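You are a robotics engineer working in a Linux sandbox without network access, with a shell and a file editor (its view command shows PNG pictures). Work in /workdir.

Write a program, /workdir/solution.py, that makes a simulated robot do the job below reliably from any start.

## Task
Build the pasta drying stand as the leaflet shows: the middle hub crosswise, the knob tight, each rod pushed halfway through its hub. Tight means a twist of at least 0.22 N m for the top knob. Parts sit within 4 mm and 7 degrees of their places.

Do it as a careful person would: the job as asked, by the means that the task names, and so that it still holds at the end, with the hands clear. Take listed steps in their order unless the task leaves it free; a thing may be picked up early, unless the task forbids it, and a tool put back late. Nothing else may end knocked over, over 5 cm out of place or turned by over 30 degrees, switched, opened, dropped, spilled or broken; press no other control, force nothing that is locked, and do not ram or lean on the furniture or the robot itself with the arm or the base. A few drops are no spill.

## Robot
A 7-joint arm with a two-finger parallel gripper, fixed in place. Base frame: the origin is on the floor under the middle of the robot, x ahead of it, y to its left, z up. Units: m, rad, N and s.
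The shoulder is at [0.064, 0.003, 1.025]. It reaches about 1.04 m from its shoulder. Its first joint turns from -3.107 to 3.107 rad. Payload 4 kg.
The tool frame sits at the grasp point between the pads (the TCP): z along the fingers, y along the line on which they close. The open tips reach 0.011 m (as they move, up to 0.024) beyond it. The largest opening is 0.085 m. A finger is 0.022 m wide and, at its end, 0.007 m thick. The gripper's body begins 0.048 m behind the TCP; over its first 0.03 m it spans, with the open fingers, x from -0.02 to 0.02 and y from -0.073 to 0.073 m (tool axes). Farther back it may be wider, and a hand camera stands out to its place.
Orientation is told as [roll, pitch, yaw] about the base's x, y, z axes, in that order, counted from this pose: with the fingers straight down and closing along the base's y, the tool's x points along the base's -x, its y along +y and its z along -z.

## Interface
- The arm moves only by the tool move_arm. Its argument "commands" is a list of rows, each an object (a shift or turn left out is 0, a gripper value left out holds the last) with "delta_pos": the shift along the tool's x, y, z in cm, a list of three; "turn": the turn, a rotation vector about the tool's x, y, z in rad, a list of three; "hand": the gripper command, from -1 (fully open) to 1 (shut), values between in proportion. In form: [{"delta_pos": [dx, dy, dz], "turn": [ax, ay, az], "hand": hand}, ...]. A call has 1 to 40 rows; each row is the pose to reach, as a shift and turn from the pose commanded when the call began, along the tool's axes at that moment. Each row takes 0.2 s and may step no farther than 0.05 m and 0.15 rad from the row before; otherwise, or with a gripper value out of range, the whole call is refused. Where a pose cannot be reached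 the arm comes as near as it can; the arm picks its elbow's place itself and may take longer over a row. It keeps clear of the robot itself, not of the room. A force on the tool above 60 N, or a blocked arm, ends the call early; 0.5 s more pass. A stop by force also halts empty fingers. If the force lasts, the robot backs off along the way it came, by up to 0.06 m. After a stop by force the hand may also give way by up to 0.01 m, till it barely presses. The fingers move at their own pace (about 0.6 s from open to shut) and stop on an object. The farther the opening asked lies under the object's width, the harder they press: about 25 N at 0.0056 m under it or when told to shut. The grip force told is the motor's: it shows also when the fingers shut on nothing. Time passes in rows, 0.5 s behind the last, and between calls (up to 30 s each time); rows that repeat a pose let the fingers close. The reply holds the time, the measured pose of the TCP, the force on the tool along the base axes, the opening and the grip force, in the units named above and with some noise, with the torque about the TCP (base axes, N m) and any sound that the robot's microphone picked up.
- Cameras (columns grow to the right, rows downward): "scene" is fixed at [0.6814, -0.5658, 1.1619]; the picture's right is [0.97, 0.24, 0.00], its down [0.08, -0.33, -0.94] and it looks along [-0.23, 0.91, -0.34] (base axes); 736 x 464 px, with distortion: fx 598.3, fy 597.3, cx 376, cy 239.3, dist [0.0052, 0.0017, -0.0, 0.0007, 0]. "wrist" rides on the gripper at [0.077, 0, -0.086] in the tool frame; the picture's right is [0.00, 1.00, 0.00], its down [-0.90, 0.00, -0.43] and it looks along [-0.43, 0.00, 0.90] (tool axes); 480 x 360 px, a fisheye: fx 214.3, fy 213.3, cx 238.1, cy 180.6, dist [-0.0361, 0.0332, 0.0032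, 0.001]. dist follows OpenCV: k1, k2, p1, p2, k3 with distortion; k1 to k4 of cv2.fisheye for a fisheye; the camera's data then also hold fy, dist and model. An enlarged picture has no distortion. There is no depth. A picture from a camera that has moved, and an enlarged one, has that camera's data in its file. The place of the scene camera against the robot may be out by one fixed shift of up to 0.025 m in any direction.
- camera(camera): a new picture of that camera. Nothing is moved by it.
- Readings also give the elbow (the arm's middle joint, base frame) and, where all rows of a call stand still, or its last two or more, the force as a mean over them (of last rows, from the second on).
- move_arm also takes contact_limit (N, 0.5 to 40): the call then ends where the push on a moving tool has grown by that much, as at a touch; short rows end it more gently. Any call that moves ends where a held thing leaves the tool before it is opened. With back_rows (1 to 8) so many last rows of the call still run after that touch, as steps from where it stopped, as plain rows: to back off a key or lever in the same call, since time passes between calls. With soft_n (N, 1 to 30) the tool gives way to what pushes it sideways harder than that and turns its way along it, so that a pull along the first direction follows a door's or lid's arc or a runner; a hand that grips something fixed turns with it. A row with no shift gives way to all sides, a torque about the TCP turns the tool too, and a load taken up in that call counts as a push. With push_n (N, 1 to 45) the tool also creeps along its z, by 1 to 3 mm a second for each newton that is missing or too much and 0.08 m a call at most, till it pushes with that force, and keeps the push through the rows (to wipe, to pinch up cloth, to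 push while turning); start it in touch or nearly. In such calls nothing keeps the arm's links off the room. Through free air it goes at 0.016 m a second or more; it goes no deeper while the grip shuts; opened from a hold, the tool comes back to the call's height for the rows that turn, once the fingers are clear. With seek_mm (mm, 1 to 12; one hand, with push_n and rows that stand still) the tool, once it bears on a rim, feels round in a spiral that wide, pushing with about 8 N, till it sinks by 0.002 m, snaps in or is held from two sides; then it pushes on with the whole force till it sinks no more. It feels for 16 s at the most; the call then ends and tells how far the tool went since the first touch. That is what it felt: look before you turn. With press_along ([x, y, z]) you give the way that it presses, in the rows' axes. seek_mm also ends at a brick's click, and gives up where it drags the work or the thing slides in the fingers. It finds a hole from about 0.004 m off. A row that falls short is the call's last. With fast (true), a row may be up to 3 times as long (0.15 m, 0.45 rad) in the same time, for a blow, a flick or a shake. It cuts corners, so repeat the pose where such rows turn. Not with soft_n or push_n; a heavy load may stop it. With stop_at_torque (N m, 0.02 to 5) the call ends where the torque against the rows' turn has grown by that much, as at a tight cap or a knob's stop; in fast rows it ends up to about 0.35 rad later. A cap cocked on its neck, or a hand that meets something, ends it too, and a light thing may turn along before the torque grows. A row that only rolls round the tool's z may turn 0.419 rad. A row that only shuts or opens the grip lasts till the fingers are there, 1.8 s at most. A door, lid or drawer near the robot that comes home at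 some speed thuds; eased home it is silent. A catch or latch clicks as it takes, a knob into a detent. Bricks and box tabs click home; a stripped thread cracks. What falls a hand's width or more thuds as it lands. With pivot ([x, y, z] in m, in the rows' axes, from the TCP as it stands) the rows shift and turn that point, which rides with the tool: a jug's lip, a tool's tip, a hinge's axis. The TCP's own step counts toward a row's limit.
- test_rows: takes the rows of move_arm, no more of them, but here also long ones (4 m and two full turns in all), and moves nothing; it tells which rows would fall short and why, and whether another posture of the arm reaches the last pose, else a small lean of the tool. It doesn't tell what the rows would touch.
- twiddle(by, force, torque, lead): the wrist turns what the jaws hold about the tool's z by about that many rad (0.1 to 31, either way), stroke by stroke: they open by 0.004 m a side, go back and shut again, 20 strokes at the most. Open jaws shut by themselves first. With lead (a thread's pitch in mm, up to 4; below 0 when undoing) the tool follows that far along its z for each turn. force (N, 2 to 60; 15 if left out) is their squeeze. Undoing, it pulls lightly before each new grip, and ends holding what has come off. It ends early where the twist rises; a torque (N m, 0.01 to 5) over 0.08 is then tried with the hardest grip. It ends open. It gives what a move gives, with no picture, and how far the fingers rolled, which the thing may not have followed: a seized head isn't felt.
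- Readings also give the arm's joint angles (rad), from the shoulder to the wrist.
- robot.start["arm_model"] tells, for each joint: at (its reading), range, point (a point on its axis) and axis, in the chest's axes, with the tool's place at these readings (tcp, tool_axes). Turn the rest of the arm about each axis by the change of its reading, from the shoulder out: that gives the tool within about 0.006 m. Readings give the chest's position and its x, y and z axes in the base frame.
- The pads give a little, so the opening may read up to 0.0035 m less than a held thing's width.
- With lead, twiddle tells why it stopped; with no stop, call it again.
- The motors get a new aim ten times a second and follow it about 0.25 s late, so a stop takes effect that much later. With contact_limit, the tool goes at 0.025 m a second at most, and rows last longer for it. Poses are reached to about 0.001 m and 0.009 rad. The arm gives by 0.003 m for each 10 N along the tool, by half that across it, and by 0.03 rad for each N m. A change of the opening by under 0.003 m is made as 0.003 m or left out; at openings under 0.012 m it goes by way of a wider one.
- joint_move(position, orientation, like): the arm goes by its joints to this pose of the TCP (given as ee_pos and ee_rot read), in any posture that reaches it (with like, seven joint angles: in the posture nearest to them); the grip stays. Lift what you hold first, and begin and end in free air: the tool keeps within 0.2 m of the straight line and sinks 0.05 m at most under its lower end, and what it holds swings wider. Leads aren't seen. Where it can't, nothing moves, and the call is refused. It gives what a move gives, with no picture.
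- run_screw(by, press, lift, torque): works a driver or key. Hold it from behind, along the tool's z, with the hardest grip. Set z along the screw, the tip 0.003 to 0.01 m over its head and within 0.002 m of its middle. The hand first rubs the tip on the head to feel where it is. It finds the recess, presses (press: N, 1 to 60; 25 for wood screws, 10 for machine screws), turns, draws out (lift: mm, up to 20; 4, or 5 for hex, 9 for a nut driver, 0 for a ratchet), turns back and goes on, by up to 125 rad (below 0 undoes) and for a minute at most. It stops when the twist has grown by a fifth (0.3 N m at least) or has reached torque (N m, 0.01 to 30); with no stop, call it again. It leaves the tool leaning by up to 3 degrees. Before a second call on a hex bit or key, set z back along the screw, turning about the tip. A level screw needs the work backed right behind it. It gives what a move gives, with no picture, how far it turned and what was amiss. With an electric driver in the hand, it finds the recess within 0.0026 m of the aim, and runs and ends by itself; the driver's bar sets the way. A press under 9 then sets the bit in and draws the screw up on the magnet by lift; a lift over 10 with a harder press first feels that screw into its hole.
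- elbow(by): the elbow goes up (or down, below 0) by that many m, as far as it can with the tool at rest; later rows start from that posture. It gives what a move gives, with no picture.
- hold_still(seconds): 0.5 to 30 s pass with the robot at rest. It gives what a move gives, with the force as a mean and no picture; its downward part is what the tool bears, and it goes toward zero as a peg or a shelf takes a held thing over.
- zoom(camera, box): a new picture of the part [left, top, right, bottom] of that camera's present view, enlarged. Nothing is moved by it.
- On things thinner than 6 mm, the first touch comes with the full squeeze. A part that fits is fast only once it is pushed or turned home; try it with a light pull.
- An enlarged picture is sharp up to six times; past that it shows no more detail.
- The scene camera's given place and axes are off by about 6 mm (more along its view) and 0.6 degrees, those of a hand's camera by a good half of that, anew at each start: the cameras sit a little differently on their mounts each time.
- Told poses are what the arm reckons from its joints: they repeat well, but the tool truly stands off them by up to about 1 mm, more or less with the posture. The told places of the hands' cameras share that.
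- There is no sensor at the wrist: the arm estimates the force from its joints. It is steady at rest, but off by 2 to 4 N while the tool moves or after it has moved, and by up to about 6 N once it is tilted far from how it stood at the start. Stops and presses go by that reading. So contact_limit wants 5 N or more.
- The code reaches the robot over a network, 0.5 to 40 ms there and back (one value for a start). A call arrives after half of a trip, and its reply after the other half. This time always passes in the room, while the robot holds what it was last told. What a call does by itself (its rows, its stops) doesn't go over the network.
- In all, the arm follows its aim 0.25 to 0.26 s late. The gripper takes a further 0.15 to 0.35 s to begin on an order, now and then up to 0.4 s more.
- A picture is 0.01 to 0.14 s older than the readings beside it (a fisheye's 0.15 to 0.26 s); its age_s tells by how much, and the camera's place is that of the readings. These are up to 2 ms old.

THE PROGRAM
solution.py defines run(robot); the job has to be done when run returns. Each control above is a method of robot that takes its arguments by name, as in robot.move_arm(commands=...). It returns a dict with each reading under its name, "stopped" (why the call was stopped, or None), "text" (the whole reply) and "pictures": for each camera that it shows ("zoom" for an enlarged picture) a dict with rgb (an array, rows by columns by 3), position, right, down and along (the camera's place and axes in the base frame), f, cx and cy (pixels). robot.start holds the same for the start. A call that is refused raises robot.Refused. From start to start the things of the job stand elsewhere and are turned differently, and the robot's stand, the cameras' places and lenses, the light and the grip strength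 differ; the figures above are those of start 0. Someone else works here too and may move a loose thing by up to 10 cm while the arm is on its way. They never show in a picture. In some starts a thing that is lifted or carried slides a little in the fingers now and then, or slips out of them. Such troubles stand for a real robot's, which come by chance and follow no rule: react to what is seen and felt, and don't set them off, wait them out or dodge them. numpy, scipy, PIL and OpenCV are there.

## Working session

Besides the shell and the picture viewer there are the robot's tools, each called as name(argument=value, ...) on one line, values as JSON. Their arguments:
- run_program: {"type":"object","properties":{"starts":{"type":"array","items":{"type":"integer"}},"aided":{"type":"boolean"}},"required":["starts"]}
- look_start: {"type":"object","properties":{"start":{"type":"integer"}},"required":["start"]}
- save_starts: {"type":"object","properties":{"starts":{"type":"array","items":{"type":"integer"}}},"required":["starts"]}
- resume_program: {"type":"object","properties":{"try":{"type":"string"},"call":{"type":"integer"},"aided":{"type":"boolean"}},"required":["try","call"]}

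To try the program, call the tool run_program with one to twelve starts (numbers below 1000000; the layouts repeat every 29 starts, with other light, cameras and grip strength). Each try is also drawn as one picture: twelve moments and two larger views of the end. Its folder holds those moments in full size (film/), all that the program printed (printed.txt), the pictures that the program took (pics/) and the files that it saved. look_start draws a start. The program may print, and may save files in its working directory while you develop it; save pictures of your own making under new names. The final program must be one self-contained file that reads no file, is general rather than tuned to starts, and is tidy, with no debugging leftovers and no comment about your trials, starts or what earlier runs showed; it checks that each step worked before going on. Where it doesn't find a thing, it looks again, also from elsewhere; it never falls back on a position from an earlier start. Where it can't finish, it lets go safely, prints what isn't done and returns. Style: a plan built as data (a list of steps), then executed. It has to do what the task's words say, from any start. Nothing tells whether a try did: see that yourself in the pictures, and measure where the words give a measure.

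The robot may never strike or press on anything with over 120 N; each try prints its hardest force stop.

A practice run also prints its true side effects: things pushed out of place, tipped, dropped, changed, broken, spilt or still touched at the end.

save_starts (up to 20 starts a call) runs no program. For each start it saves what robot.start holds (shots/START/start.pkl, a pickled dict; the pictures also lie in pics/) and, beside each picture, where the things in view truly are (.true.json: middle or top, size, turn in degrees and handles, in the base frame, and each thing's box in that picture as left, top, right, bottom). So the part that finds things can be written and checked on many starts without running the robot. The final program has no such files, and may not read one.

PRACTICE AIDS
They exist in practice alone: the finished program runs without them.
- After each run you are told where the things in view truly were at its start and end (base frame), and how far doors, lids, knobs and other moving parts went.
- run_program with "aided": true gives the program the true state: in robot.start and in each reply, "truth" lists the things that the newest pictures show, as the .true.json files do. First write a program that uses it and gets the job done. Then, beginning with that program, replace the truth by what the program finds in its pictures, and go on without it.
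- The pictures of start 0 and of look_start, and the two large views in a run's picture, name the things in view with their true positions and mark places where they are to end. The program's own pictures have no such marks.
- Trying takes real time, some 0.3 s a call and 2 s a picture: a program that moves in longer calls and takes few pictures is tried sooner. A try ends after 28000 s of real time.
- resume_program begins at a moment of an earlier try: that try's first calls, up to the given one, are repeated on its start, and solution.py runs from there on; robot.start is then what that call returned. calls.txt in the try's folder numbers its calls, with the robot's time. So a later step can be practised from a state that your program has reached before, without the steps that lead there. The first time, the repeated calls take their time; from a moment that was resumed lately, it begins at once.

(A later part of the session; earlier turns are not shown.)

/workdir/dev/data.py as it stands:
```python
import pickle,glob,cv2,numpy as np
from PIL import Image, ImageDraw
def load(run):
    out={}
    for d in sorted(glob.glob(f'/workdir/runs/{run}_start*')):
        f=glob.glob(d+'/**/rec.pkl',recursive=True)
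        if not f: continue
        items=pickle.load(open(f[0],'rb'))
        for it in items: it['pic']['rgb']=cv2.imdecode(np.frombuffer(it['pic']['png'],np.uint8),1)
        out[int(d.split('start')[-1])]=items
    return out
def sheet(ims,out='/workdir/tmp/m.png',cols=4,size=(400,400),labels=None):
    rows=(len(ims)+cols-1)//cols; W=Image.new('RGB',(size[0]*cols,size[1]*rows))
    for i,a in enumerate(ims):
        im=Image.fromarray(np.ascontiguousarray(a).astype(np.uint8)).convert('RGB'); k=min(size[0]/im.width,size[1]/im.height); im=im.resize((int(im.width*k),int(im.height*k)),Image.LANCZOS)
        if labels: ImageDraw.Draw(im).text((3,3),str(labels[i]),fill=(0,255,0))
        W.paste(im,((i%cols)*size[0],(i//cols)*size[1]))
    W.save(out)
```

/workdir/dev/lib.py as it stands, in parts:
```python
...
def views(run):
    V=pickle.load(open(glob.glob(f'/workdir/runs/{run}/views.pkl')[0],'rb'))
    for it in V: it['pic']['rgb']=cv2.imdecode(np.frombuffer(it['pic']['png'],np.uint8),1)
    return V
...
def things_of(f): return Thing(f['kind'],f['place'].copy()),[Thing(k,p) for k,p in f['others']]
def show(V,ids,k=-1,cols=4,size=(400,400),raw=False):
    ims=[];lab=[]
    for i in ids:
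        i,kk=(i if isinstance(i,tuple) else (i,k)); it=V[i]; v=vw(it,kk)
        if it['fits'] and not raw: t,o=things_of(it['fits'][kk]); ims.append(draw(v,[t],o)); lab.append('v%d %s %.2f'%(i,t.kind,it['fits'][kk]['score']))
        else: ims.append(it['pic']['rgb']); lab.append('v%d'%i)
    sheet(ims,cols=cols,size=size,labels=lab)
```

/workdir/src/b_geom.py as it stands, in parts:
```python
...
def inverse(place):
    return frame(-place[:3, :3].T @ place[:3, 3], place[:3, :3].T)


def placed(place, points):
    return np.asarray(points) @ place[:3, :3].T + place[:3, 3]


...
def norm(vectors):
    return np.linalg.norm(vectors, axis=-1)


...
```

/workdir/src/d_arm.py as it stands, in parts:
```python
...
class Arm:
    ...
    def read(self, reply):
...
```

```bash
cd /workdir && awk '/first rod of the lowest/{f=1} f' runs/018_start100/log.txt | cut -c1-200 | head -130
```

```text
 533.4 #275  carry_out ===== push the first rod of the lowest hub halfway through (real 560)
 533.4 #275   start_rod 
 533.4 #275    fetch 
 533.4 #275     search 
 534.8 #276     go [520 393 836] [45  0 16]
 538.0 #278     look_again 
 539.0 #280      best/1 v51 rod 0.95 [518.2 392.5 771.6] moved [-0.3  0.3  0.4] [-0.  0.  0.] err [9.2 9.5 0.6] tilt 90
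 539.0 #280      measure_end 
 539.0 #281       best/9 v52 rod 0.96 [509.1 383.2 771.6] moved [-9.1 -9.3 -0. ] [0. 0. 0.] err [0.1 0.2 0.6] tilt 90
 539.0 #281     go [510 384 836] [45  0 16]
 540.7 #282     close_on rod [521 395 783] [45  0 16] w 0.010 cost 5.92
 546.1 #285    go [301 429 958] [54  0 16]
 550.6 #288    measure_hold 
 551.6 #290    hold v53 rod 0.98 [291.7 416.  948. ] moved [ 0.2 -0.3  0.6] [ 0.1  0.1 -0. ] err [-0.3 -0.   1. ] tilt 90
 551.6 #291    best/1 v54 hub 0.83 [417.  555.5 871.9] moved [0.  0.3 0. ] [ 0.   0.  -3.2] err [-0.   0.5 -0.1] tilt 0
 551.6 #291    go [301 443 883] [51  0 16]
 559.5 #297    push_rod 
 562.1 #300     best/1 v55 hub 0.79 [417.1 555.2 871.9] moved [ 0.1 -0.2  0. ] [ 0.   0.  -0.3] err [ 0.1  0.2 -0.1] tilt 0
 562.1 #300    push_rod 
 565.4 #303     best/1 v56 hub 0.94 [417.2 555.2 871.9] moved [ 0.2 -0.3  0. ] [ 0.   0.  -0.2] err [ 0.2  0.2 -0.1] tilt 0
 565.4 #303    release 
 568.0 #305   stroke 
 569.3 #306    go [246 372 925] [52  0 18]
 571.0 #307    look_again 
 572.1 #309     best/1 v57 rod 0.97 [325.4 472.7 868. ] moved [-0.4 -0.1 -0.3] [-0.   0.  -0.4] err [ 0.4 -0.3  0. ] tilt 92
 572.1 #309     measure_end 
 572.1 #310      best/9 v58 rod 0.97 [325.6 472.7 868. ] moved [ 0.2 -0.  -0. ] [0. 0. 0.] err [ 0.6 -0.3 -0. ] tilt 92
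 572.1 #310    go [244 372 925] [51  0 18]
 574.0 #311    close_on rod [255 385 872] [51  0 18] w 0.010 cost 5.12
 579.2 #314    push_rod 
 582.2 #315    push_rod 
 586.1 #318     best/1 v59 hub 0.70 [417.  555.4 871.9] moved [ 0.1 -0.1  0. ] [ 0.   0.  -0.3] err [ 0.   0.4 -0.1] tilt 0
 586.1 #318    push_rod 
 590.2 #321     best/1 v60 hub 0.91 [417.2 555.5 871.9] moved [0.3 0.1 0. ] [ 0.   0.  -0.3] err [ 0.2  0.5 -0.1] tilt 0
 590.2 #321    release 
 592.8 #323   measure_end 
 593.8 #325    best/9 v61 rod 0.97 [401.3 567.6 871.9] moved [-0.1 -0.4 -0. ] [0. 0. 0.] err [0.3 0.6 0.9] tilt 90
 593.8 #325  carry_out ===== push the second rod of the lowest hub halfway through (real 616)
 593.8 #325   start_rod 
 593.8 #325    fetch 
 593.8 #325     search 
 595.8 #326     go [537 358 837] [45  0 16]
 598.9 #328     look_again 
 599.9 #330      best/1 v62 rod 0.99 [535.2 357.3 771.4] moved [-0.8  0.2  0.3] [-0.  0.  0.] err [0.2 0.3 0.4] tilt 90
 599.9 #330      measure_end 
 599.9 #331       best/9 v63 rod 0.96 [535.1 356.8 771.4] moved [-0.1 -0.4 -0. ] [0. 0. 0.] err [ 0.1 -0.2  0.4] tilt 90
 599.9 #331     go [536 358 836] [45  0 16]
 601.6 #332     close_on rod [547 369 783] [45  0 16] w 0.010 cost 7.00
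 607.0 #335    go [326 411 959] [51  0 16]
 611.1 #338    measure_hold 
 612.1 #340    hold v64 rod 0.92 [315.3 397.8 945.7] moved [ 0.  -0.8 -1.8] [ 7.9 -6.4  0. ] err [-0.7 -1.2  6.7] tilt 102
 612.1 #341    best/1 v65 hub 0.83 [417.3 554.9 871.9] moved [ 0.4 -0.6  0. ] [ 0.   0.  -0.6] err [ 0.3 -0.1 -0.1] tilt 0
 612.1 #341    go [335 419 881] [50 20  6]
 617.7 #344    push_rod 
 619.0 #345     !! move_arm stopped in row 4: the force on the tool changed by as much as was asked; the commanded pose now lies on the row's line, as far along as the tool got None [0.3462, 0.4317, 0
 621.2 #347    fetch 
 621.2 #347    go [329 411 956] [50 20  6]
 624.1 #349    measure_hold 
 625.1 #351    hold v66 rod 0.86 [314.8 399.2 946. ] moved [ 0.3  0.3 -0.2] [-0.1  0.2  0.1] err [ 1.8 -1.8  6. ] tilt 92
 625.1 #352    best/1 v67 hub 0.79 [417.  555.1 871.9] moved [-0.3  0.2  0. ] [0.  0.  0.2] err [ 0.   0.1 -0.1] tilt 0
 625.1 #352    go [335 418 882] [51 20  6]
 630.3 #355    push_rod 
 632.9 #358     best/1 v68 hub 0.84 [416.9 555.3 871.9] moved [-0.1  0.2  0. ] [0.  0.  0.2] err [-0.1  0.3 -0.1] tilt 0
 632.9 #358    push_rod 
 635.4 #359     !! move_arm stopped in row 9: the force on the tool changed by as much as was asked; the commanded pose now lies on the row's line, as far along as the tool got None [0.3675, 0.4582, 0
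 638.3 #361    fetch 
 638.3 #361    go [329 411 957] [51 20  6]
 641.3 #363    measure_hold 
 642.3 #365    hold v69 rod 0.87 [314.3 398.8 946.2] moved [ 0.3 -0.   0.4] [ 0.2 -0.1 -0.2] err [ 2.3 -1.2  6.2] tilt 93
 642.3 #366    best/1 v70 hub 0.78 [417.4 555.4 871.9] moved [0.3 0.3 0. ] [ 0.  0. -0.] err [ 0.4  0.4 -0.1] tilt 0
 642.3 #366    go [335 419 881] [51 20  6]
 650.1 #372    push_rod 
 652.6 #375     best/1 v71 hub 0.82 [417.  555.3 871.9] moved [-0.3 -0.1  0. ] [0.  0.  0.1] err [ 0.   0.3 -0.1] tilt 0
 652.6 #375    push_rod 
 654.5 #376     !! move_arm stopped in row 6: the force on the tool changed by as much as was asked; the commanded pose now lies on the row's line, as far along as the tool got None [0.3618, 0.451, 0.
 657.3 #378    fetch 
 657.3 #378    go [329 411 956] [51 20  6]
 660.2 #380    measure_hold 
 661.2 #382    hold v72 rod 0.90 [314.4 398.6 946.5] moved [0.4 0.  0.3] [ 0.3 -0.2 -0. ] err [ 2.4 -0.4  6.5] tilt 94
 661.2 #383    best/1 v73 hub 0.81 [417.1 555.2 871.9] moved [-0.2 -0.1  0. ] [0.  0.  0.1] err [ 0.1  0.2 -0.1] tilt 0
 661.2 #383    go [335 418 882] [51 20  6]
 666.3 #386    push_rod 
 667.5 #387     !! move_arm stopped in row 4: the force on the tool changed by as much as was asked; the commanded pose now lies on the row's line, as far along as the tool got None [0.3461, 0.4311, 0
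 669.7 #389    fetch 
 669.7 #389    go [329 410 957] [51 20  6]
 672.6 #391    measure_hold 
 673.6 #393    hold v74 rod 0.89 [315.1 398.7 946.5] moved [ 0.1  0.1 -0.1] [ 0.2 -0.2 -0.1] err [ 3.1 -0.3  6.5] tilt 94
 673.6 #394    best/1 v75 hub 0.79 [417.2 555.2 871.9] moved [ 0.1 -0.1  0. ] [ 0.  0. -0.] err [ 0.2  0.2 -0.1] tilt 0
 673.6 #394    go [335 418 882] [51 20  5]
 680.5 #399    push_rod 
 681.9 #400     !! move_arm stopped in row 4: the force on the tool changed by as much as was asked; the commanded pose now lies on the row's line, as far along as the tool got None [0.3448, 0.4326, 0
 684.0 #402    fetch 
 684.0 #402    go [329 410 957] [51 20  5]
 686.9 #404    measure_hold 
 687.9 #406    hold v76 rod 0.88 [315.1 399.3 946.4] moved [ 0.3 -0.2  0.1] [ 0.4 -0.4 -0.2] err [3.1 0.3 7.4] tilt 95
 687.9 #407    best/1 v77 hub 0.79 [417.1 555.3 871.9] moved [-0.1  0.1  0. ] [ 0.  0. -0.] err [ 0.1  0.3 -0.1] tilt 0
 687.9 #407    go [335 418 881] [51 20  5]
 694.8 #412    push_rod 
 696.2 #413     !! move_arm stopped in row 4: the force on the tool changed by as much as was asked; the commanded pose now lies on the row's line, as far along as the tool got None [0.3472, 0.4312, 0
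 698.3 #415    TROUBLE the rod does not go into its hole
 698.3 #415   start_rod 
 698.3 #415    fetch 
 698.3 #415    go [329 410 956] [51 20  5]
 701.2 #417    measure_hold 
 702.2 #419    hold v78 rod 0.84 [314.5 399.4 947.2] moved [ 0.2 -0.4  0.2] [ 0.6 -0.5 -0.2] err [ 3.5 -0.6  7.2] tilt 96
 702.2 #420    best/1 v79 hub 0.79 [417.2 555.2 871.9] moved [ 0.1 -0.1  0. ] [0.  0.  0.1] err [ 0.2  0.2 -0.1] tilt 0
 702.2 #420    go [335 418 881] [51 20  4]
 707.2 #423    push_rod 
 708.7 #424     !! move_arm stopped in row 5: the force on the tool changed by as much as was asked; the commanded pose now lies on the row's line, as far along as the tool got None [0.3466, 0.4324, 0
 710.9 #426    fetch 
 710.9 #426    go [329 410 956] [51 20  4]
 713.7 #428    measure_hold 
 714.8 #430    hold v80 rod 0.90 [315.9 399.2 946.2] moved [ 0.1 -0.2 -0.1] [ 0.3 -0.1 -0.2] err [3.9 0.2 7.2] tilt 96
 714.8 #431    best/1 v81 hub 0.79 [417.3 555.4 871.9] moved [0.  0.2 0. ] [ 0.   0.  -0.2] err [ 0.3  0.4 -0.1] tilt 0
 714.8 #431    go [335 418 881] [51 20  4]
 722.5 #437    push_rod 
 724.0 #438     !! move_arm stopped in row 5: the force on the tool changed by as much as was asked; the commanded pose now lies on the row's line, as far along as the tool got None [0.3457, 0.4334, 0
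 726.1 #440    fetch 
 726.1 #440    go [328 410 956] [51 20  4]
 729.0 #442    measure_hold 
 730.1 #444    hold v82 rod 0.84 [315.2 399.4 946.5] moved [-0.1 -0.  -0.3] [ 0.4 -0.3 -0.1] err [4.2 0.4 7.5] tilt 96
 730.1 #445    best/1 v83 hub 0.78 [417.1 555.4 871.9] moved [-0.2 -0.1  0. ] [0.  0.  0.2] err [ 0.1  0.4 -0.1] tilt 0
 730.1 #445    go [335 418 881] [51 20  3]
 736.1 #449    push_rod 
 737.7 #450     !! move_arm stopped in row 5: the force on the tool changed by as much as was asked; the commanded pose now lies on the row's line, as far along as the tool got None [0.3462, 0.4338, 0
 739.8 #452    fetch 
 739.8 #452    go [329 410 956] [51 20  3]
 742.7 #454    measure_hold 
 743.8 #456    hold v84 rod 0.82 [314.3 399.6 946.8] moved [-0.  -0.2 -0.1] [ 0.4 -0.4 -0.1] err [4.3 0.6 7.8] tilt 97
 743.8 #457    best/1 v85 hub 0.77 [417.4 555.4 871.9] moved [0.3 0.  0. ] [0. 0. 0.] err [ 0.4  0.4 -0.1] tilt 0
```

View /workdir/runs/018_start100/film.png

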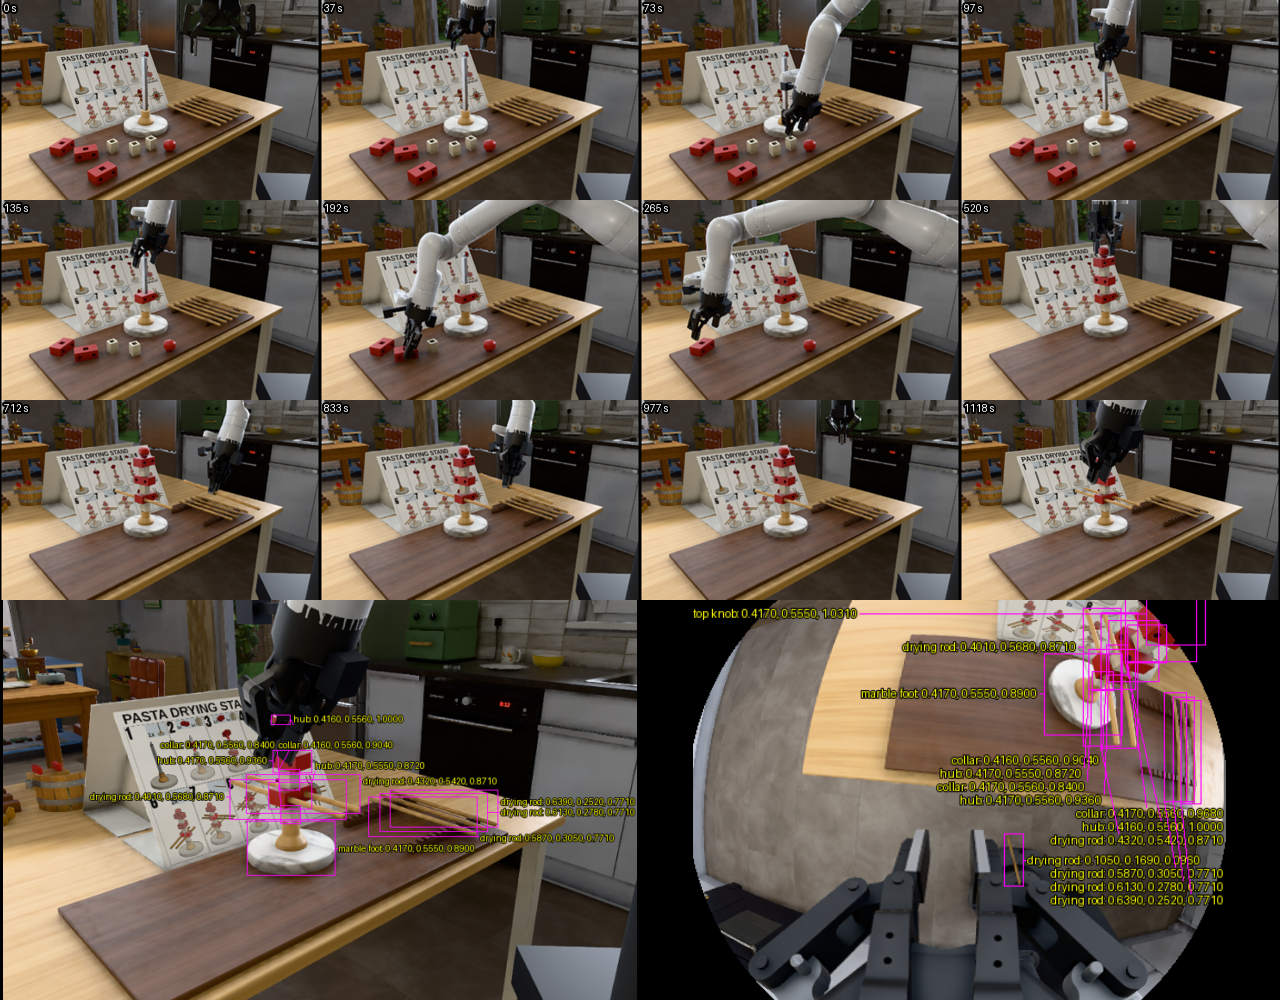

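```bash
cd /workdir && cat > tmp/a1.py <<'E'
exec(open('dev/lib.py').read())
V=views('018_start100')
show(V,[53,64,66,84],cols=2,size=(640,640))
for i in [53,64,66,84]:
    it=V[i]; t,o=things_of(it['fits'][-1])
    print(i,it['pic']['rgb'].shape,it['pic']['f'],'hold',(inverse(it['place'])@t.place)[:3,3]*1000,(inverse(it['place'])@t.place)[:3,2])
    T=min([x for x in it['truth'] if x['name']=='drying rod'],key=lambda x:norm(np.array(x['centre'])-t.position))
    print(T, placed(inverse(it['place']),T['centre'])*1000)
E
python3 tmp/a1.py; grep -n "hold v" runs/018_start{87,88,91}/log.txt | grep rod | cut -c1-170
```

```text
53 (480, 480, 3) 202.9 hold [-18.04  -0.05   5.94] [ 0.96 -0.    0.27]
{'name': 'drying rod', 'centre': [0.292, 0.416, 0.947], 'size': [0.01, 0.01, 0.28], 'yaw': -36.0, 'tilt': 90, 'foot_top_z': [0.942, 0.952]} [-18.13   0.16   6.94]
64 (480, 480, 3) 196.4 hold [-19.63   0.07   8.02] [0.99 0.   0.1 ]
{'name': 'drying rod', 'centre': [0.316, 0.399, 0.939], 'size': [0.01, 0.01, 0.28], 'yaw': -39.0, 'tilt': 102, 'foot_top_z': [0.905, 0.973]} [-20.22  -0.13  14.84]
66 (480, 480, 3) 144.1 hold [-19.49   0.02   8.17] [ 0.99 -0.    0.11]
{'name': 'drying rod', 'centre': [0.313, 0.401, 0.94], 'size': [0.01, 0.01, 0.28], 'yaw': -40.0, 'tilt': 92, 'foot_top_z': [0.928, 0.951]} [-19.9   -0.28  14.7 ]
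84 (480, 480, 3) 143.6 hold [-17.83  -0.02   8.89] [ 1.   -0.    0.05]
{'name': 'drying rod', 'centre': [0.31, 0.399, 0.939], 'size': [0.01, 0.01, 0.28], 'yaw': -39.0, 'tilt': 97, 'foot_top_z': [0.916, 0.962]} [-21.47  -0.19  17.07]
runs/018_start87/log.txt:203: 585.3 #327    hold v70 rod 0.95 [332.  135.7 947. ] moved [-0.2 -0.1 -0.5] [ 0.   0.2 -0.1] err [-0.   0.7  1. ] tilt 90
runs/018_start87/log.txt:239: 643.4 #375    hold v80 rod 0.93 [364.  105.2 946.7] moved [ 0.4  0.2 -0.3] [ 0.3 -0.3 -0. ] err [-0.   1.2  1.7] tilt 91
runs/018_start87/log.txt:275: 708.8 #426    hold v90 rod 0.90 [ 355.4  399.  1011.4] moved [-0.3 -0.1  0.3] [ 0.2  0.1 -0.4] err [ 0.4 -0.   0.4] tilt 90
runs/018_start87/log.txt:312: 781.7 #483    hold v101 rod 0.92 [ 589.7  106.9 1011.4] moved [-0.2 -0.5  0.1] [ 0.6  0.4 -0.1] err [-0.3  0.9  3.4] tilt 92
runs/018_start87/log.txt:348: 846.8 #534    hold v111 rod 0.95 [ 360.5  107.2 1075. ] moved [0.2 0.2 0. ] [ 0.1 -0.1  0. ] err [-0.5  0.2  0. ] tilt 90
runs/018_start87/log.txt:385: 905.5 #583    hold v122 rod 0.96 [ 330.3  138.4 1075.3] moved [ 0.3  0.2 -0.1] [0.1 0.  0. ] err [-0.7  0.4  0.3] tilt 90
runs/018_start88/log.txt:190: 561.7 #296    hold v58 rod 0.95 [276.7 234.1 947.2] moved [ 0.1 -0.1 -0.7] [-0.   0.  -0.2] err [0.7 0.1 1.2] tilt 90
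runs/018_start88/log.txt:228: 621.9 #347    hold v70 rod 0.92 [311.  211.1 947.8] moved [ 0.4 -0.1 -0.2] [-0.2  0.2  0.1] err [1.  0.1 0.8] tilt 90
runs/018_start88/log.txt:264: 682.3 #395    hold v80 rod 0.89 [ 564.8  280.6 1011.2] moved [-0.  -0.3 -0.2] [ 0.   0.  -0.1] err [-0.2  0.6  1.2] tilt 90
runs/018_start88/log.txt:300: 744.8 #444    hold v90 rod 0.90 [ 542.8  249.1 1011.4] moved [0.1 0.1 1.3] [-0.  -0.  -0.1] err [-0.2  0.1  1.4] tilt 90
runs/018_start88/log.txt:337: 808.8 #496    hold v101 rod 0.93 [ 278.   232.9 1075.2] moved [ 0.4 -0.3 -0. ] [ 0.3 -0.1  0.1] err [ 0.  -0.1  0.2] tilt 90
runs/018_start88/log.txt:373: 867.8 #544    hold v111 rod 0.94 [ 310.9  209.6 1075.4] moved [ 0.3  0.1 -0.1] [ 0.3 -0.2  0. ] err [-0.1 -0.4  1.4] tilt 90
runs/018_start88/log.txt:381: 879.6 #556    hold v113 rod 0.96 [ 309.2  210.1 1075.5] moved [ 0.1 -0.2  0.1] [-0. -0.  0.] err [ 0.2 -0.9  1.5] tilt 90
runs/018_start88/log.txt:389: 890.2 #567    hold v115 rod 0.97 [ 308.9  209.3 1076.5] moved [-0.1  0.  -0.2] [ 0.1 -0.1  0. ] err [-0.1 -0.7  1.5] tilt 90
runs/018_start88/log.txt:397: 900.8 #578    hold v117 rod 0.96 [ 309.3  210.7 1076. ] moved [-0.2 -0.3  0.3] [-0.2  0.1  0. ] err [ 0.3 -0.3  2. ] tilt 90
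runs/018_start91/log.txt:189: 553.5 #290    hold v53 rod 0.96 [325.3 387.3 947.4] moved [ 0.2 -0.   0.6] [ 0.  -0.  -0.1] err [-0.7  0.3  0.4] tilt 90
runs/018_start91/log.txt:197: 569.8 #305    hold v55 rod 0.97 [325.9 388.6 945.8] moved [ 0.  -0.1  0.2] [-0.   0.  -0.2] err [-0.1  0.6 -0.2] tilt 90
runs/018_start91/log.txt:234: 631.8 #357    hold v66 rod 0.97 [352.1 357.6 946.1] moved [ 0.4  0.3 -0.4] [ 0.   0.1 -0.1] err [0.1 0.6 0.1] tilt 90
runs/018_start91/log.txt:242: 646.6 #371    hold v68 rod 0.98 [350.9 358.5 945.9] moved [0.3 0.6 0.6] [ 0.8 -1.  -0.1] err [0.9 0.5 0.9] tilt 92
runs/018_start91/log.txt:279: 706.6 #421    hold v79 rod 0.94 [ 614.8  353.2 1009.7] moved [-0.1  0.  -0.2] [-0.1 -0.1 -0.1] err [-0.2  0.2 -1.3] tilt 90
runs/018_start91/log.txt:316: 771.3 #473    hold v90 rod 0.95 [ 580.3  326.7 1010. ] moved [ 0.1 -0.3  0.6] [ 0.6  0.3 -0.2] err [-0.7  0.7  1. ] tilt 92
runs/018_start91/log.txt:368: 856.0 #542    hold v105 rod 0.96 [ 326.1  386.9 1074. ] moved [ 0.4 -0.1  0.2] [ 0.1  0.1 -0. ] err [ 0.1 -0.1 -0. ] tilt 90
runs/018_start91/log.txt:376: 866.6 #553    hold v107 rod 0.98 [ 325.6  387.5 1074.6] moved [ 0.1 -0.   0.5] [ 0. -0. -0.] err [-0.4  0.5 -0.4] tilt 90
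runs/018_start91/log.txt:413: 928.5 #605    hold v118 rod 0.98 [ 350.4  355.8 1074. ] moved [-0.  -0.2 -0.6] [ 0.1 -0.1 -0.2] err [-0.6 -0.2  0. ] tilt 90
```

View /workdir/tmp/m.png

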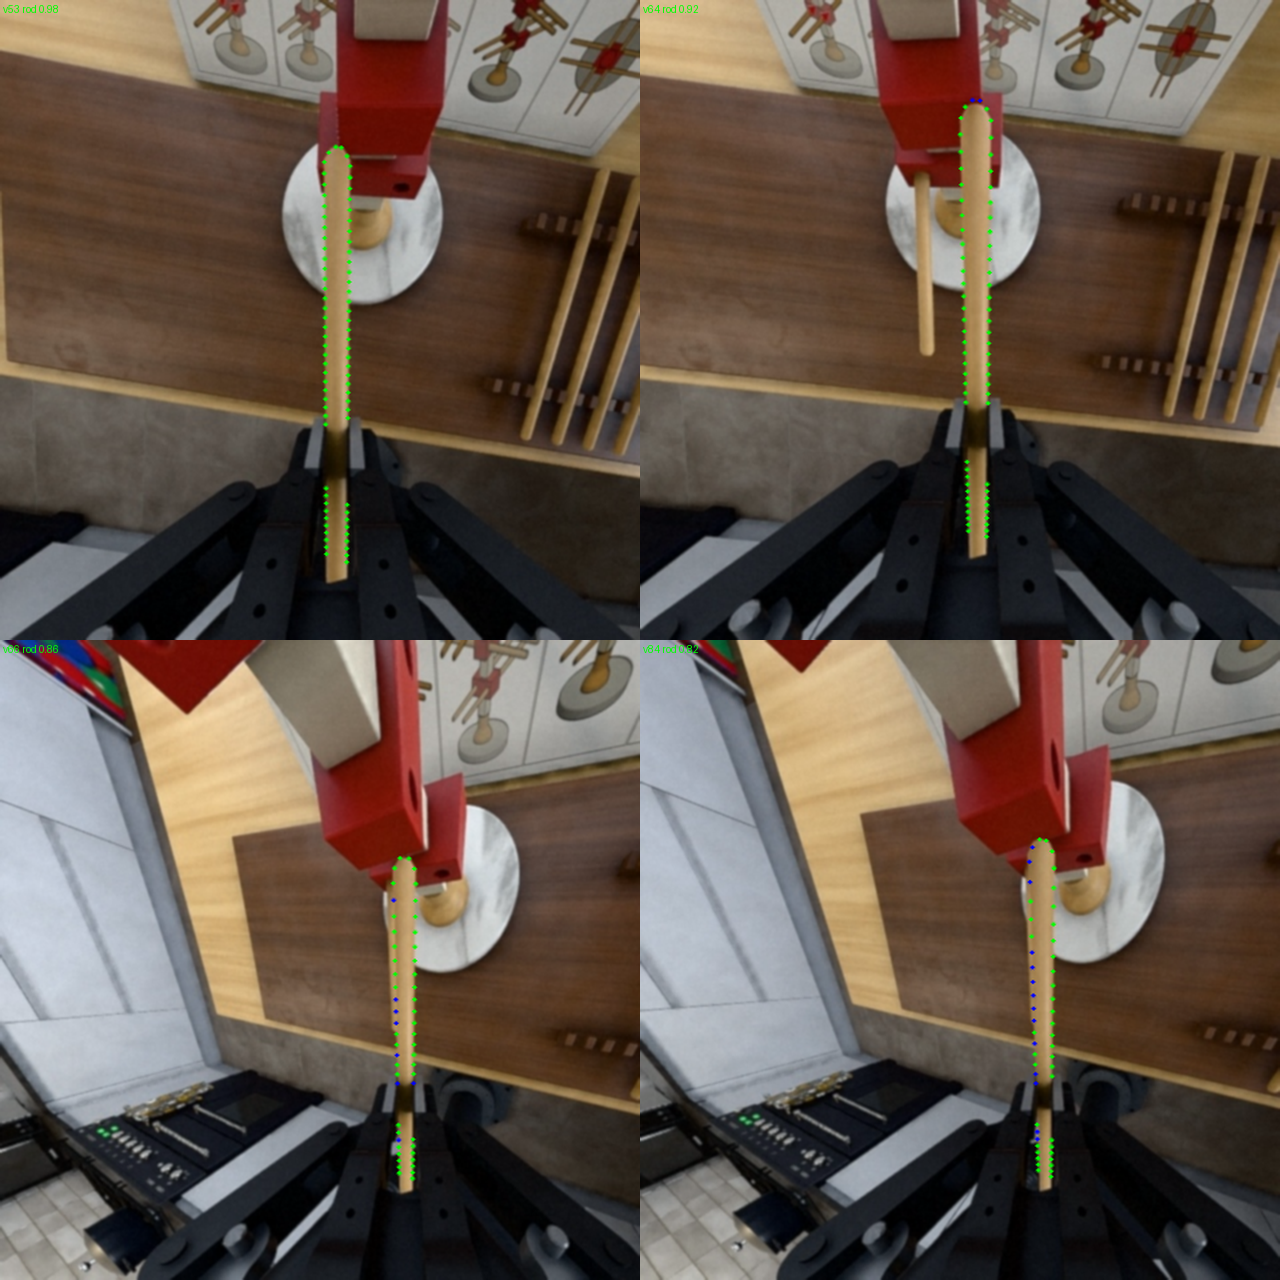

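```bash
cd /workdir && sed -n 371,412p runs/018_start88/log.txt | sed 's/the force on the tool changed by as much as was asked; the commanded pose now lies on the row.s line, as far along as the tool got/CONTACT/' | cut -c1-170; echo; sed -n '187,250p;340,385p' runs/018_start91/log.txt | sed 's/the force on the tool changed by as much as was asked; the commanded pose now lies on the row.s line, as far along as the tool got/CONTACT/' | grep -v "measure_\| go \|fetch\|search" | cut -c1-170
```

```text
 860.9 #538    go [ 319  222 1087] [54  0 25]
 866.8 #542    measure_hold 
 867.8 #544    hold v111 rod 0.94 [ 310.9  209.6 1075.4] moved [ 0.3  0.1 -0.1] [ 0.3 -0.2  0. ] err [-0.1 -0.4  1.4] tilt 90
 867.8 #545    best/1 v112 hub 0.81 [ 402.8  372.6 1000.5] moved [ 0.4 -0.2  0. ] [ 0.   0.  -0.4] err [0.8 0.6 0.5] tilt 0
 867.8 #545    go [ 324  230 1012] [54  0 25]
 873.8 #550    push_rod 
 875.0 #551     !! move_arm stopped in row 4: CONTACT None [0.3345, 0.2442, 1.0115] 0.0096  
 877.4 #553    fetch 
 877.4 #553    go [ 318  222 1087] [54  0 25]
 878.5 #554    measure_hold 
 879.6 #556    hold v113 rod 0.96 [ 309.2  210.1 1075.5] moved [ 0.1 -0.2  0.1] [-0. -0.  0.] err [ 0.2 -0.9  1.5] tilt 90
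 879.6 #557    best/1 v114 hub 0.85 [ 402.4  372.7 1000.5] moved [-0.5  0.1  0. ] [0.  0.  0.1] err [0.4 0.7 0.5] tilt 0
 879.6 #557    go [ 324  230 1011] [54  0 25]
 884.6 #561    push_rod 
 885.9 #562     !! move_arm stopped in row 4: CONTACT None [0.3349, 0.2444, 1.0113] 0.0096  
 888.0 #564    fetch 
 888.0 #564    go [ 318  222 1086] [54  0 25]
 889.2 #565    measure_hold 
 890.2 #567    hold v115 rod 0.97 [ 308.9  209.3 1076.5] moved [-0.1  0.  -0.2] [ 0.1 -0.1  0. ] err [-0.1 -0.7  1.5] tilt 90
 890.2 #568    best/1 v116 hub 0.82 [ 402.4  372.8 1000.5] moved [0.  0.1 0. ] [0. 0. 0.] err [0.4 0.8 0.5] tilt 0
 890.2 #568    go [ 324  230 1011] [54  0 25]
 895.3 #572    push_rod 
 896.5 #573     !! move_arm stopped in row 3: CONTACT None [0.3321, 0.2435, 1.0092] 0.0096  
 898.6 #575    fetch 
 898.6 #575    go [ 318  222 1086] [54  0 25]
 899.8 #576    measure_hold 
 900.8 #578    hold v117 rod 0.96 [ 309.3  210.7 1076. ] moved [-0.2 -0.3  0.3] [-0.2  0.1  0. ] err [ 0.3 -0.3  2. ] tilt 90
 900.8 #579    best/1 v118 hub 0.88 [ 403.   372.7 1000.5] moved [ 0.6 -0.1  0. ] [ 0.   0.  -0.1] err [-0.   0.7  0.5] tilt 0
 900.8 #579    go [ 324  230 1011] [54  0 25]
 906.8 #584    push_rod 
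 909.3 #587     best/1 v119 hub 0.74 [ 402.9  372.7 1000.5] moved [-0.  0.  0.] [0.  0.  0.3] err [-0.1  0.7  0.5] tilt 0
 909.3 #587    push_rod 
 912.5 #590     best/1 v120 hub 0.81 [ 403.1  372.7 1000.5] moved [0.1 0.  0. ] [0.  0.  0.3] err [0.1 0.7 0.5] tilt 0
 912.5 #590    release 
 915.0 #592   stroke 
 916.3 #593    go [ 272  157 1053] [54  0 18]
 917.9 #594    look_again 
 918.9 #596     best/1 v121 rod 0.95 [346.9 262.6 996.7] moved [-0.6  0.8 -0.1] [-0.   0.   0.1] err [-0.1  0.6  1.7] tilt 92
 918.9 #596     measure_end 
 918.9 #597      best/9 v122 rod 0.96 [347.3 262.9 996.7] moved [ 0.4  0.3 -0. ] [0. 0. 0.] err [0.3 0.9 1.7] tilt 92
 918.9 #597    go [ 272  158 1053] [54  0 18]
 920.7 #598    close_on rod [ 281  172 1001] [54  0 18] w 0.010 cost 8.25

 553.5 #290    hold v53 rod 0.96 [325.3 387.3 947.4] moved [ 0.2 -0.   0.6] [ 0.  -0.  -0.1] err [-0.7  0.3  0.4] tilt 90
 553.5 #291    best/1 v54 hub 0.89 [484.8 486.7 871.3] moved [ 0.3 -0.4  0. ] [ 0.   0.  -0.6] err [-0.2 -0.3 -0.7] tilt 0
 561.0 #297    push_rod 
 562.3 #298     !! move_arm stopped in row 4: CONTACT None [0.3596, 0.4165, 0.8811] 0.0095  
 569.8 #305    hold v55 rod 0.97 [325.9 388.6 945.8] moved [ 0.  -0.1  0.2] [-0.   0.  -0.2] err [-0.1  0.6 -0.2] tilt 90
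 569.8 #306    best/1 v56 hub 0.88 [485.2 486.9 871.3] moved [0.4 0.2 0. ] [ 0.   0.  -0.1] err [ 0.2 -0.1 -0.7] tilt 0
 576.5 #311    push_rod 
 579.0 #314     best/1 v57 hub 0.89 [485.  486.8 871.3] moved [-0.2 -0.1  0. ] [ 0.   0.  -0.1] err [ 0.  -0.2 -0.7] tilt 0
 579.0 #314    push_rod 
 582.4 #317     best/1 v58 hub 0.92 [485.2 486.6 871.3] moved [-0.1 -0.2  0. ] [ 0.  0. -0.] err [ 0.2 -0.4 -0.7] tilt 0
 582.4 #317    release 
 584.9 #319   stroke 
 587.8 #321    look_again 
 588.8 #323     best/1 v59 rod 0.94 [376.2 428.1 867.3] moved [ 0.   0.1 -0.4] [ 0.  -0.   0.1] err [ 0.2  0.1 -0.7] tilt 92
 588.8 #324      best/9 v60 rod 0.95 [376.3 427.9 867.3] moved [ 0.1 -0.2 -0. ] [0. 0. 0.] err [ 0.3 -0.1 -0.7] tilt 92
 590.7 #325    close_on rod [286 359 871] [38  0 27] w 0.010 cost 4.95
 595.8 #328    push_rod 
 598.7 #329    push_rod 
 602.6 #332     best/1 v61 hub 0.89 [485.  487.1 871.3] moved [-0.2  0.2  0. ] [0.  0.  0.1] err [ 0.   0.1 -0.7] tilt 0
 602.6 #332    push_rod 
 606.6 #335     best/1 v62 hub 0.90 [485.1 487.1 871.3] moved [-0.2  0.2  0. ] [0. 0. 0.] err [ 0.1  0.1 -0.7] tilt 0
 606.6 #335    release 
 610.1 #339    best/9 v63 rod 0.96 [473.  502.2 871.3] moved [ 0.  -0.5 -0. ] [0. 0. 0.] err [-0.   0.2  0.3] tilt 90
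 610.1 #339  carry_out ===== push the second rod of the lowest hub halfway through (real 669)
 610.1 #339   start_rod 
 617.3 #344     look_again 
 618.3 #346      best/1 v64 rod 0.99 [615.4 283.6 770.5] moved [0.7 0.4 0.3] [ 0. -0. -0.] err [ 0.4  0.6 -0.5] tilt 90
 618.3 #347       best/9 v65 rod 0.95 [615.1 283.1 770.5] moved [-0.3 -0.5 -0. ] [0. 0. 0.] err [ 0.1  0.1 -0.5] tilt 90
 621.2 #349     close_on rod [625 293 783] [45  0 25] w 0.010 cost 7.11
 631.8 #357    hold v66 rod 0.97 [352.1 357.6 946.1] moved [ 0.4  0.3 -0.4] [ 0.   0.1 -0.1] err [0.1 0.6 0.1] tilt 90
 631.8 #358    best/1 v67 hub 0.86 [485.1 486.6 871.3] moved [-0.2 -0.2  0. ] [ 0.   0.  -0.1] err [ 0.1 -0.4 -0.7] tilt 0
 639.6 #364    push_rod 
 640.9 #365     !! move_arm stopped in row 4: CONTACT None [0.3826, 0.3818, 0.8842] 0.0095  
 646.6 #371    hold v68 rod 0.98 [350.9 358.5 945.9] moved [0.3 0.6 0.6] [ 0.8 -1.  -0.1] err [0.9 0.5 0.9] tilt 92
 646.6 #372    best/1 v69 hub 0.84 [485.2 487.  871.3] moved [0.1 0.4 0. ] [0.  0.  0.1] err [ 0.2  0.  -0.7] tilt 0
 654.2 #378    push_rod 
 656.7 #381     best/1 v70 hub 0.78 [484.6 487.  871.3] moved [-0.6 -0.   0. ] [0.  0.  0.2] err [-0.4  0.  -0.7] tilt 0
 656.7 #381    push_rod 
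 659.9 #384     best/1 v71 hub 0.87 [484.9 487.  871.3] moved [-0.3 -0.   0. ] [0. 0. 0.] err [-0.1 -0.  -0.7] tilt 0
 659.9 #384    release 
 662.4 #386   stroke 
 813.0 #508  carry_out ===== push the first rod of the top hub halfway through (real 899)
 813.0 #508   start_rod 
 820.3 #512     look_again 
 821.3 #514      best/1 v99 rod 0.99 [693.8 204.9 770. ] moved [-0.2  0.1  0.2] [ 0. -0. -0.] err [-0.2  0.9 -1. ] tilt 90
 821.3 #515       best/9 v100 rod 0.96 [693.6 204.6 770. ] moved [-0.1 -0.3 -0. ] [0. 0. 0.] err [-0.4  0.6 -1. ] tilt 90
 822.9 #516     close_on rod [704 215 781] [45  0 25] w 0.010 cost 10.36
 828.4 #519     !! move_arm stopped in row 4: the held thing left the tool; the commanded pose is now the measured one None [0.7042, 0.2157, 0.8262] 0.0  
 829.4 #520     TROUBLE the part slipped out of the fingers
 829.4 #520   start_rod 
 832.5 #522      scan 
 833.5 #525       best/11 v102 rod 0.99 [690.4 202.1 770.3] moved [-6.3 -5.2 -0. ] [-0.  0.  0.] err [-0.6  0.1 -0.7] tilt 90
 839.1 #528     look_again 
 840.1 #530      best/1 v103 rod 1.00 [690.8 202.2 770.6] moved [0.4 0.1 0.2] [ 0. -0. -0.] err [-0.2  0.2 -0.4] tilt 90
 840.1 #531       best/9 v104 rod 0.97 [690.7 201.9 770.5] moved [-0.1 -0.3 -0. ] [0. 0. 0.] err [-0.3 -0.1 -0.5] tilt 90
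 841.7 #532     close_on rod [701 212 781] [45  0 25] w 0.010 cost 10.35
 856.0 #542    hold v105 rod 0.96 [ 326.1  386.9 1074. ] moved [ 0.4 -0.1  0.2] [ 0.1  0.1 -0. ] err [ 0.1 -0.1 -0. ] tilt 90
 856.0 #543    best/1 v106 hub 0.79 [484.2 487.4 999.3] moved [-0.4  0.3  0. ] [ 0.   0.  -0.1] err [ 0.2  0.4 -0.7] tilt 0
 861.0 #547    push_rod 
 862.4 #548     !! move_arm stopped in row 4: CONTACT None [0.3607, 0.4147, 1.0109] 0.0095  
 866.6 #553    hold v107 rod 0.98 [ 325.6  387.5 1074.6] moved [ 0.1 -0.   0.5] [ 0. -0. -0.] err [-0.4  0.5 -0.4] tilt 90
 866.6 #554    best/1 v108 hub 0.79 [484.2 486.8 999.3] moved [ 0.1 -0.6  0. ] [ 0.   0.  -0.1] err [ 0.2 -0.2 -0.7] tilt 0
 872.6 #559    push_rod 
 875.1 #562     best/1 v109 hub 0.72 [484.8 487.1 999.3] moved [0.5 0.3 0. ] [0. 0. 0.] err [ 0.8  0.1 -0.7] tilt 0
 875.1 #562    push_rod 
 878.3 #565     best/1 v110 hub 0.77 [484.8 487.3 999.3] moved [0.5 0.6 0. ] [ 0.   0.  -0.1] err [ 0.8  0.3 -0.7] tilt 0
 878.3 #565    release 
 881.0 #567   stroke 
```

```bash
cd /workdir && grep -E "^(54[6-9]|55[0-2]|55[89]|56[0-3]|5[67][9012345]|58[0-9]) " runs/018_start88/q.txt | awk -F'[][]' '{print $1, $2, "|", $6, "|", $7}'; echo; grep -E "^(29[2-9]|30[6-9]|31[0-5]|359|36[0-6]|37[3-9]|38[0-2]|54[4-9]|55[5-9]|56[0-3]) " runs/018_start91/q.txt | awk -F'[][]' '{print $1, $2, "|", $6, "|", $7}'
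```

```text
546 move_arm 3  0.3235, 0.2297, 1.0114 | 0.1, -0.5, -0.4 |  0.0096 
547 move_arm 2  0.3318, 0.24, 1.0114 | -0.8, -0.3, -0.1 |  0.0096 
548 move_arm 2  0.3318, 0.2401, 1.0113 | -0.8, -0.5, 0.0 |  0.0096 
549 move_arm 2  0.3317, 0.2389, 1.0113 | -0.9, -1.4, -0.4 |  0.0096 
550 move_arm 2  0.3317, 0.2389, 1.0113 | -0.9, -1.5, -0.3 |  0.0096 
551 move_arm 5  0.3345, 0.2442, 1.0115 | -0.3, -1.2, -0.8 |  0.0096 
558 move_arm 3  0.324, 0.2299, 1.0116 | -0.6, -1.0, 0.2 |  0.0096 
559 move_arm 2  0.3311, 0.2405, 1.0112 | -0.3, -1.8, -0.7 |  0.0096 
560 move_arm 2  0.3311, 0.2394, 1.0114 | 0.5, -1.9, 0.4 |  0.0096 
561 move_arm 2  0.3311, 0.2394, 1.0114 | 0.4, -1.9, 0.3 |  0.0096 
562 move_arm 5  0.3349, 0.2444, 1.0113 | -0.5, -1.9, -0.2 |  0.0096 
564 move_arm 3  0.3239, 0.2306, 1.0109 | -0.3, -1.3, 0.0 |  0.0096 
565 move_arm 3  0.3173, 0.2211, 1.0876 | 0.2, -0.3, -0.1 |  0.0096 
569 move_arm 3  0.3234, 0.2304, 1.0103 | 0.3, -0.4, 0.1 |  0.0096 
570 move_arm 2  0.3308, 0.2412, 1.0099 | -0.6, -1.4, -0.8 |  0.0096 
571 move_arm 2  0.3308, 0.2408, 1.0099 | -0.6, -1.4, -0.7 |  0.0096 
572 move_arm 2  0.3304, 0.2403, 1.0091 | 0.8, -0.7, -0.4 |  0.0096 
573 move_arm 5  0.3321, 0.2435, 1.0092 | -0.7, -2.5, -0.4 |  0.0096 
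575 move_arm 3  0.3246, 0.23, 1.0107 | 0.3, -0.6, -0.7 |  0.0096 
580 move_arm 3  0.3239, 0.2299, 1.0101 | -1.2, -1.1, -1.2 |  0.0096 
581 move_arm 2  0.3324, 0.2404, 1.0137 | 0.2, -1.1, 0.3 |  0.0096 
582 move_arm 2  0.3323, 0.2402, 1.014 | 0.2, -1.1, 0.3 |  0.0096 
583 move_arm 2  0.3314, 0.2403, 1.0142 | 0.8, -0.6, -0.5 |  0.0096 
584 move_arm 2  0.3313, 0.24, 1.0128 | 0.5, -0.8, -0.3 |  0.0096 
585 move_arm 5  0.339, 0.2515, 1.0129 | -0.4, -2.3, 0.0 |  0.0096 
588 move_arm 8  0.3554, 0.2743, 1.0127 | -1.1, -1.6, 0.4 |  0.0096 

292 move_arm 3  0.2907, 0.3463, 0.936 | -2.0, -1.0, 1.3 |  0.0095 
293 move_arm 4  0.346, 0.404, 0.8803 | -2.1, -3.1, 2.9 |  0.0095 
294 move_arm 2  0.3536, 0.4109, 0.8822 | -1.7, -1.9, 1.3 |  0.0095 
295 move_arm 2  0.3542, 0.4119, 0.8822 | -1.2, -2.0, 1.1 |  0.0095 
296 move_arm 2  0.3542, 0.4121, 0.8808 | -1.1, -1.3, 1.4 |  0.0095 
297 move_arm 2  0.3542, 0.4121, 0.8809 | -1.1, -1.4, 1.4 |  0.0095 
298 move_arm 5  0.3596, 0.4165, 0.8811 | -2.3, -1.3, 1.9 |  0.0095 
307 move_arm 3  0.2897, 0.3458, 0.9365 | -0.5, -0.5, 1.6 |  0.0095 
308 move_arm 4  0.3467, 0.4043, 0.8801 | -2.7, -2.0, 3.5 |  0.0095 
309 move_arm 2  0.3545, 0.4113, 0.882 | -1.7, -3.2, 2.9 |  0.0095 
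310 move_arm 2  0.3545, 0.4115, 0.8813 | -2.2, -2.7, 3.6 |  0.0095 
311 move_arm 2  0.3545, 0.4113, 0.8812 | -2.2, -2.6, 3.6 |  0.0095 
312 move_arm 5  0.3653, 0.4194, 0.8814 | -4.3, -2.8, 1.1 |  0.0095 
315 move_arm 9  0.3882, 0.4365, 0.8818 | -4.2, -1.6, 2.5 |  0.0095 
359 move_arm 3  0.2899, 0.346, 0.9388 | -0.6, -2.9, 2.7 |  0.0095 
360 move_arm 4  0.3695, 0.3724, 0.8832 | -3.4, -1.9, 1.0 |  0.0095 
361 move_arm 2  0.3785, 0.3795, 0.8853 | -4.9, -4.0, 0.3 |  0.0095 
362 move_arm 2  0.3782, 0.3794, 0.8846 | -4.5, -3.7, 1.2 |  0.0095 
363 move_arm 2  0.3782, 0.3794, 0.8845 | -4.5, -3.6, 1.2 |  0.0095 
364 move_arm 2  0.3792, 0.3788, 0.8844 | -4.4, -3.8, 0.8 |  0.0095 
365 move_arm 5  0.3826, 0.3818, 0.8842 | -1.7, -3.9, 1.4 |  0.0095 
373 move_arm 3  0.29, 0.346, 0.9392 | 0.6, -0.9, 2.2 |  0.0095 
374 move_arm 4  0.3689, 0.3719, 0.8826 | -3.8, -1.8, 2.3 |  0.0095 
375 move_arm 2  0.3788, 0.3791, 0.8837 | -3.3, -2.2, 2.0 |  0.0095 
376 move_arm 2  0.3798, 0.3789, 0.8827 | -3.2, -1.5, 2.2 |  0.0095 
377 move_arm 2  0.3795, 0.379, 0.8839 | -2.8, -1.1, 2.1 |  0.0095 
378 move_arm 2  0.3795, 0.3789, 0.8838 | -2.8, -1.1, 2.0 |  0.0095 
379 move_arm 5  0.3892, 0.3869, 0.8823 | -2.7, -3.6, 1.5 |  0.0095 
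382 move_arm 8  0.4121, 0.404, 0.8828 | -2.4, -2.6, 2.5 |  0.0095 
544 move_arm 3  0.3453, 0.4033, 1.0105 | -2.4, -1.6, 3.2 |  0.0095 
545 move_arm 2  0.3546, 0.4107, 1.0105 | -3.2, -2.4, 1.9 |  0.0095 
546 move_arm 2  0.3545, 0.4106, 1.0117 | -2.9, -2.1, 1.0 |  0.0095 
547 move_arm 2  0.3546, 0.4104, 1.0106 | -3.2, -2.0, 2.0 |  0.0095 
548 move_arm 5  0.3607, 0.4147, 1.0109 | -0.3, -0.3, 2.0 |  0.0095 
555 move_arm 3  0.3453, 0.4025, 1.0098 | -1.1, -3.1, 1.9 |  0.0095 
556 move_arm 2  0.3551, 0.4106, 1.0102 | -3.0, -3.9, 1.2 |  0.0095 
557 move_arm 2  0.3544, 0.4094, 1.0103 | -2.4, -2.7, 2.2 |  0.0095 
558 move_arm 2  0.3544, 0.4095, 1.0101 | -2.5, -2.7, 2.1 |  0.0095 
559 move_arm 2  0.3549, 0.4103, 1.0112 | -2.0, -2.3, 2.7 |  0.0095 
560 move_arm 5  0.3663, 0.4189, 1.0108 | -1.0, -4.1, 1.7 |  0.0095 
563 move_arm 8  0.3875, 0.4359, 1.0102 | -1.5, -2.5, 1.8 |  0.0095 
```

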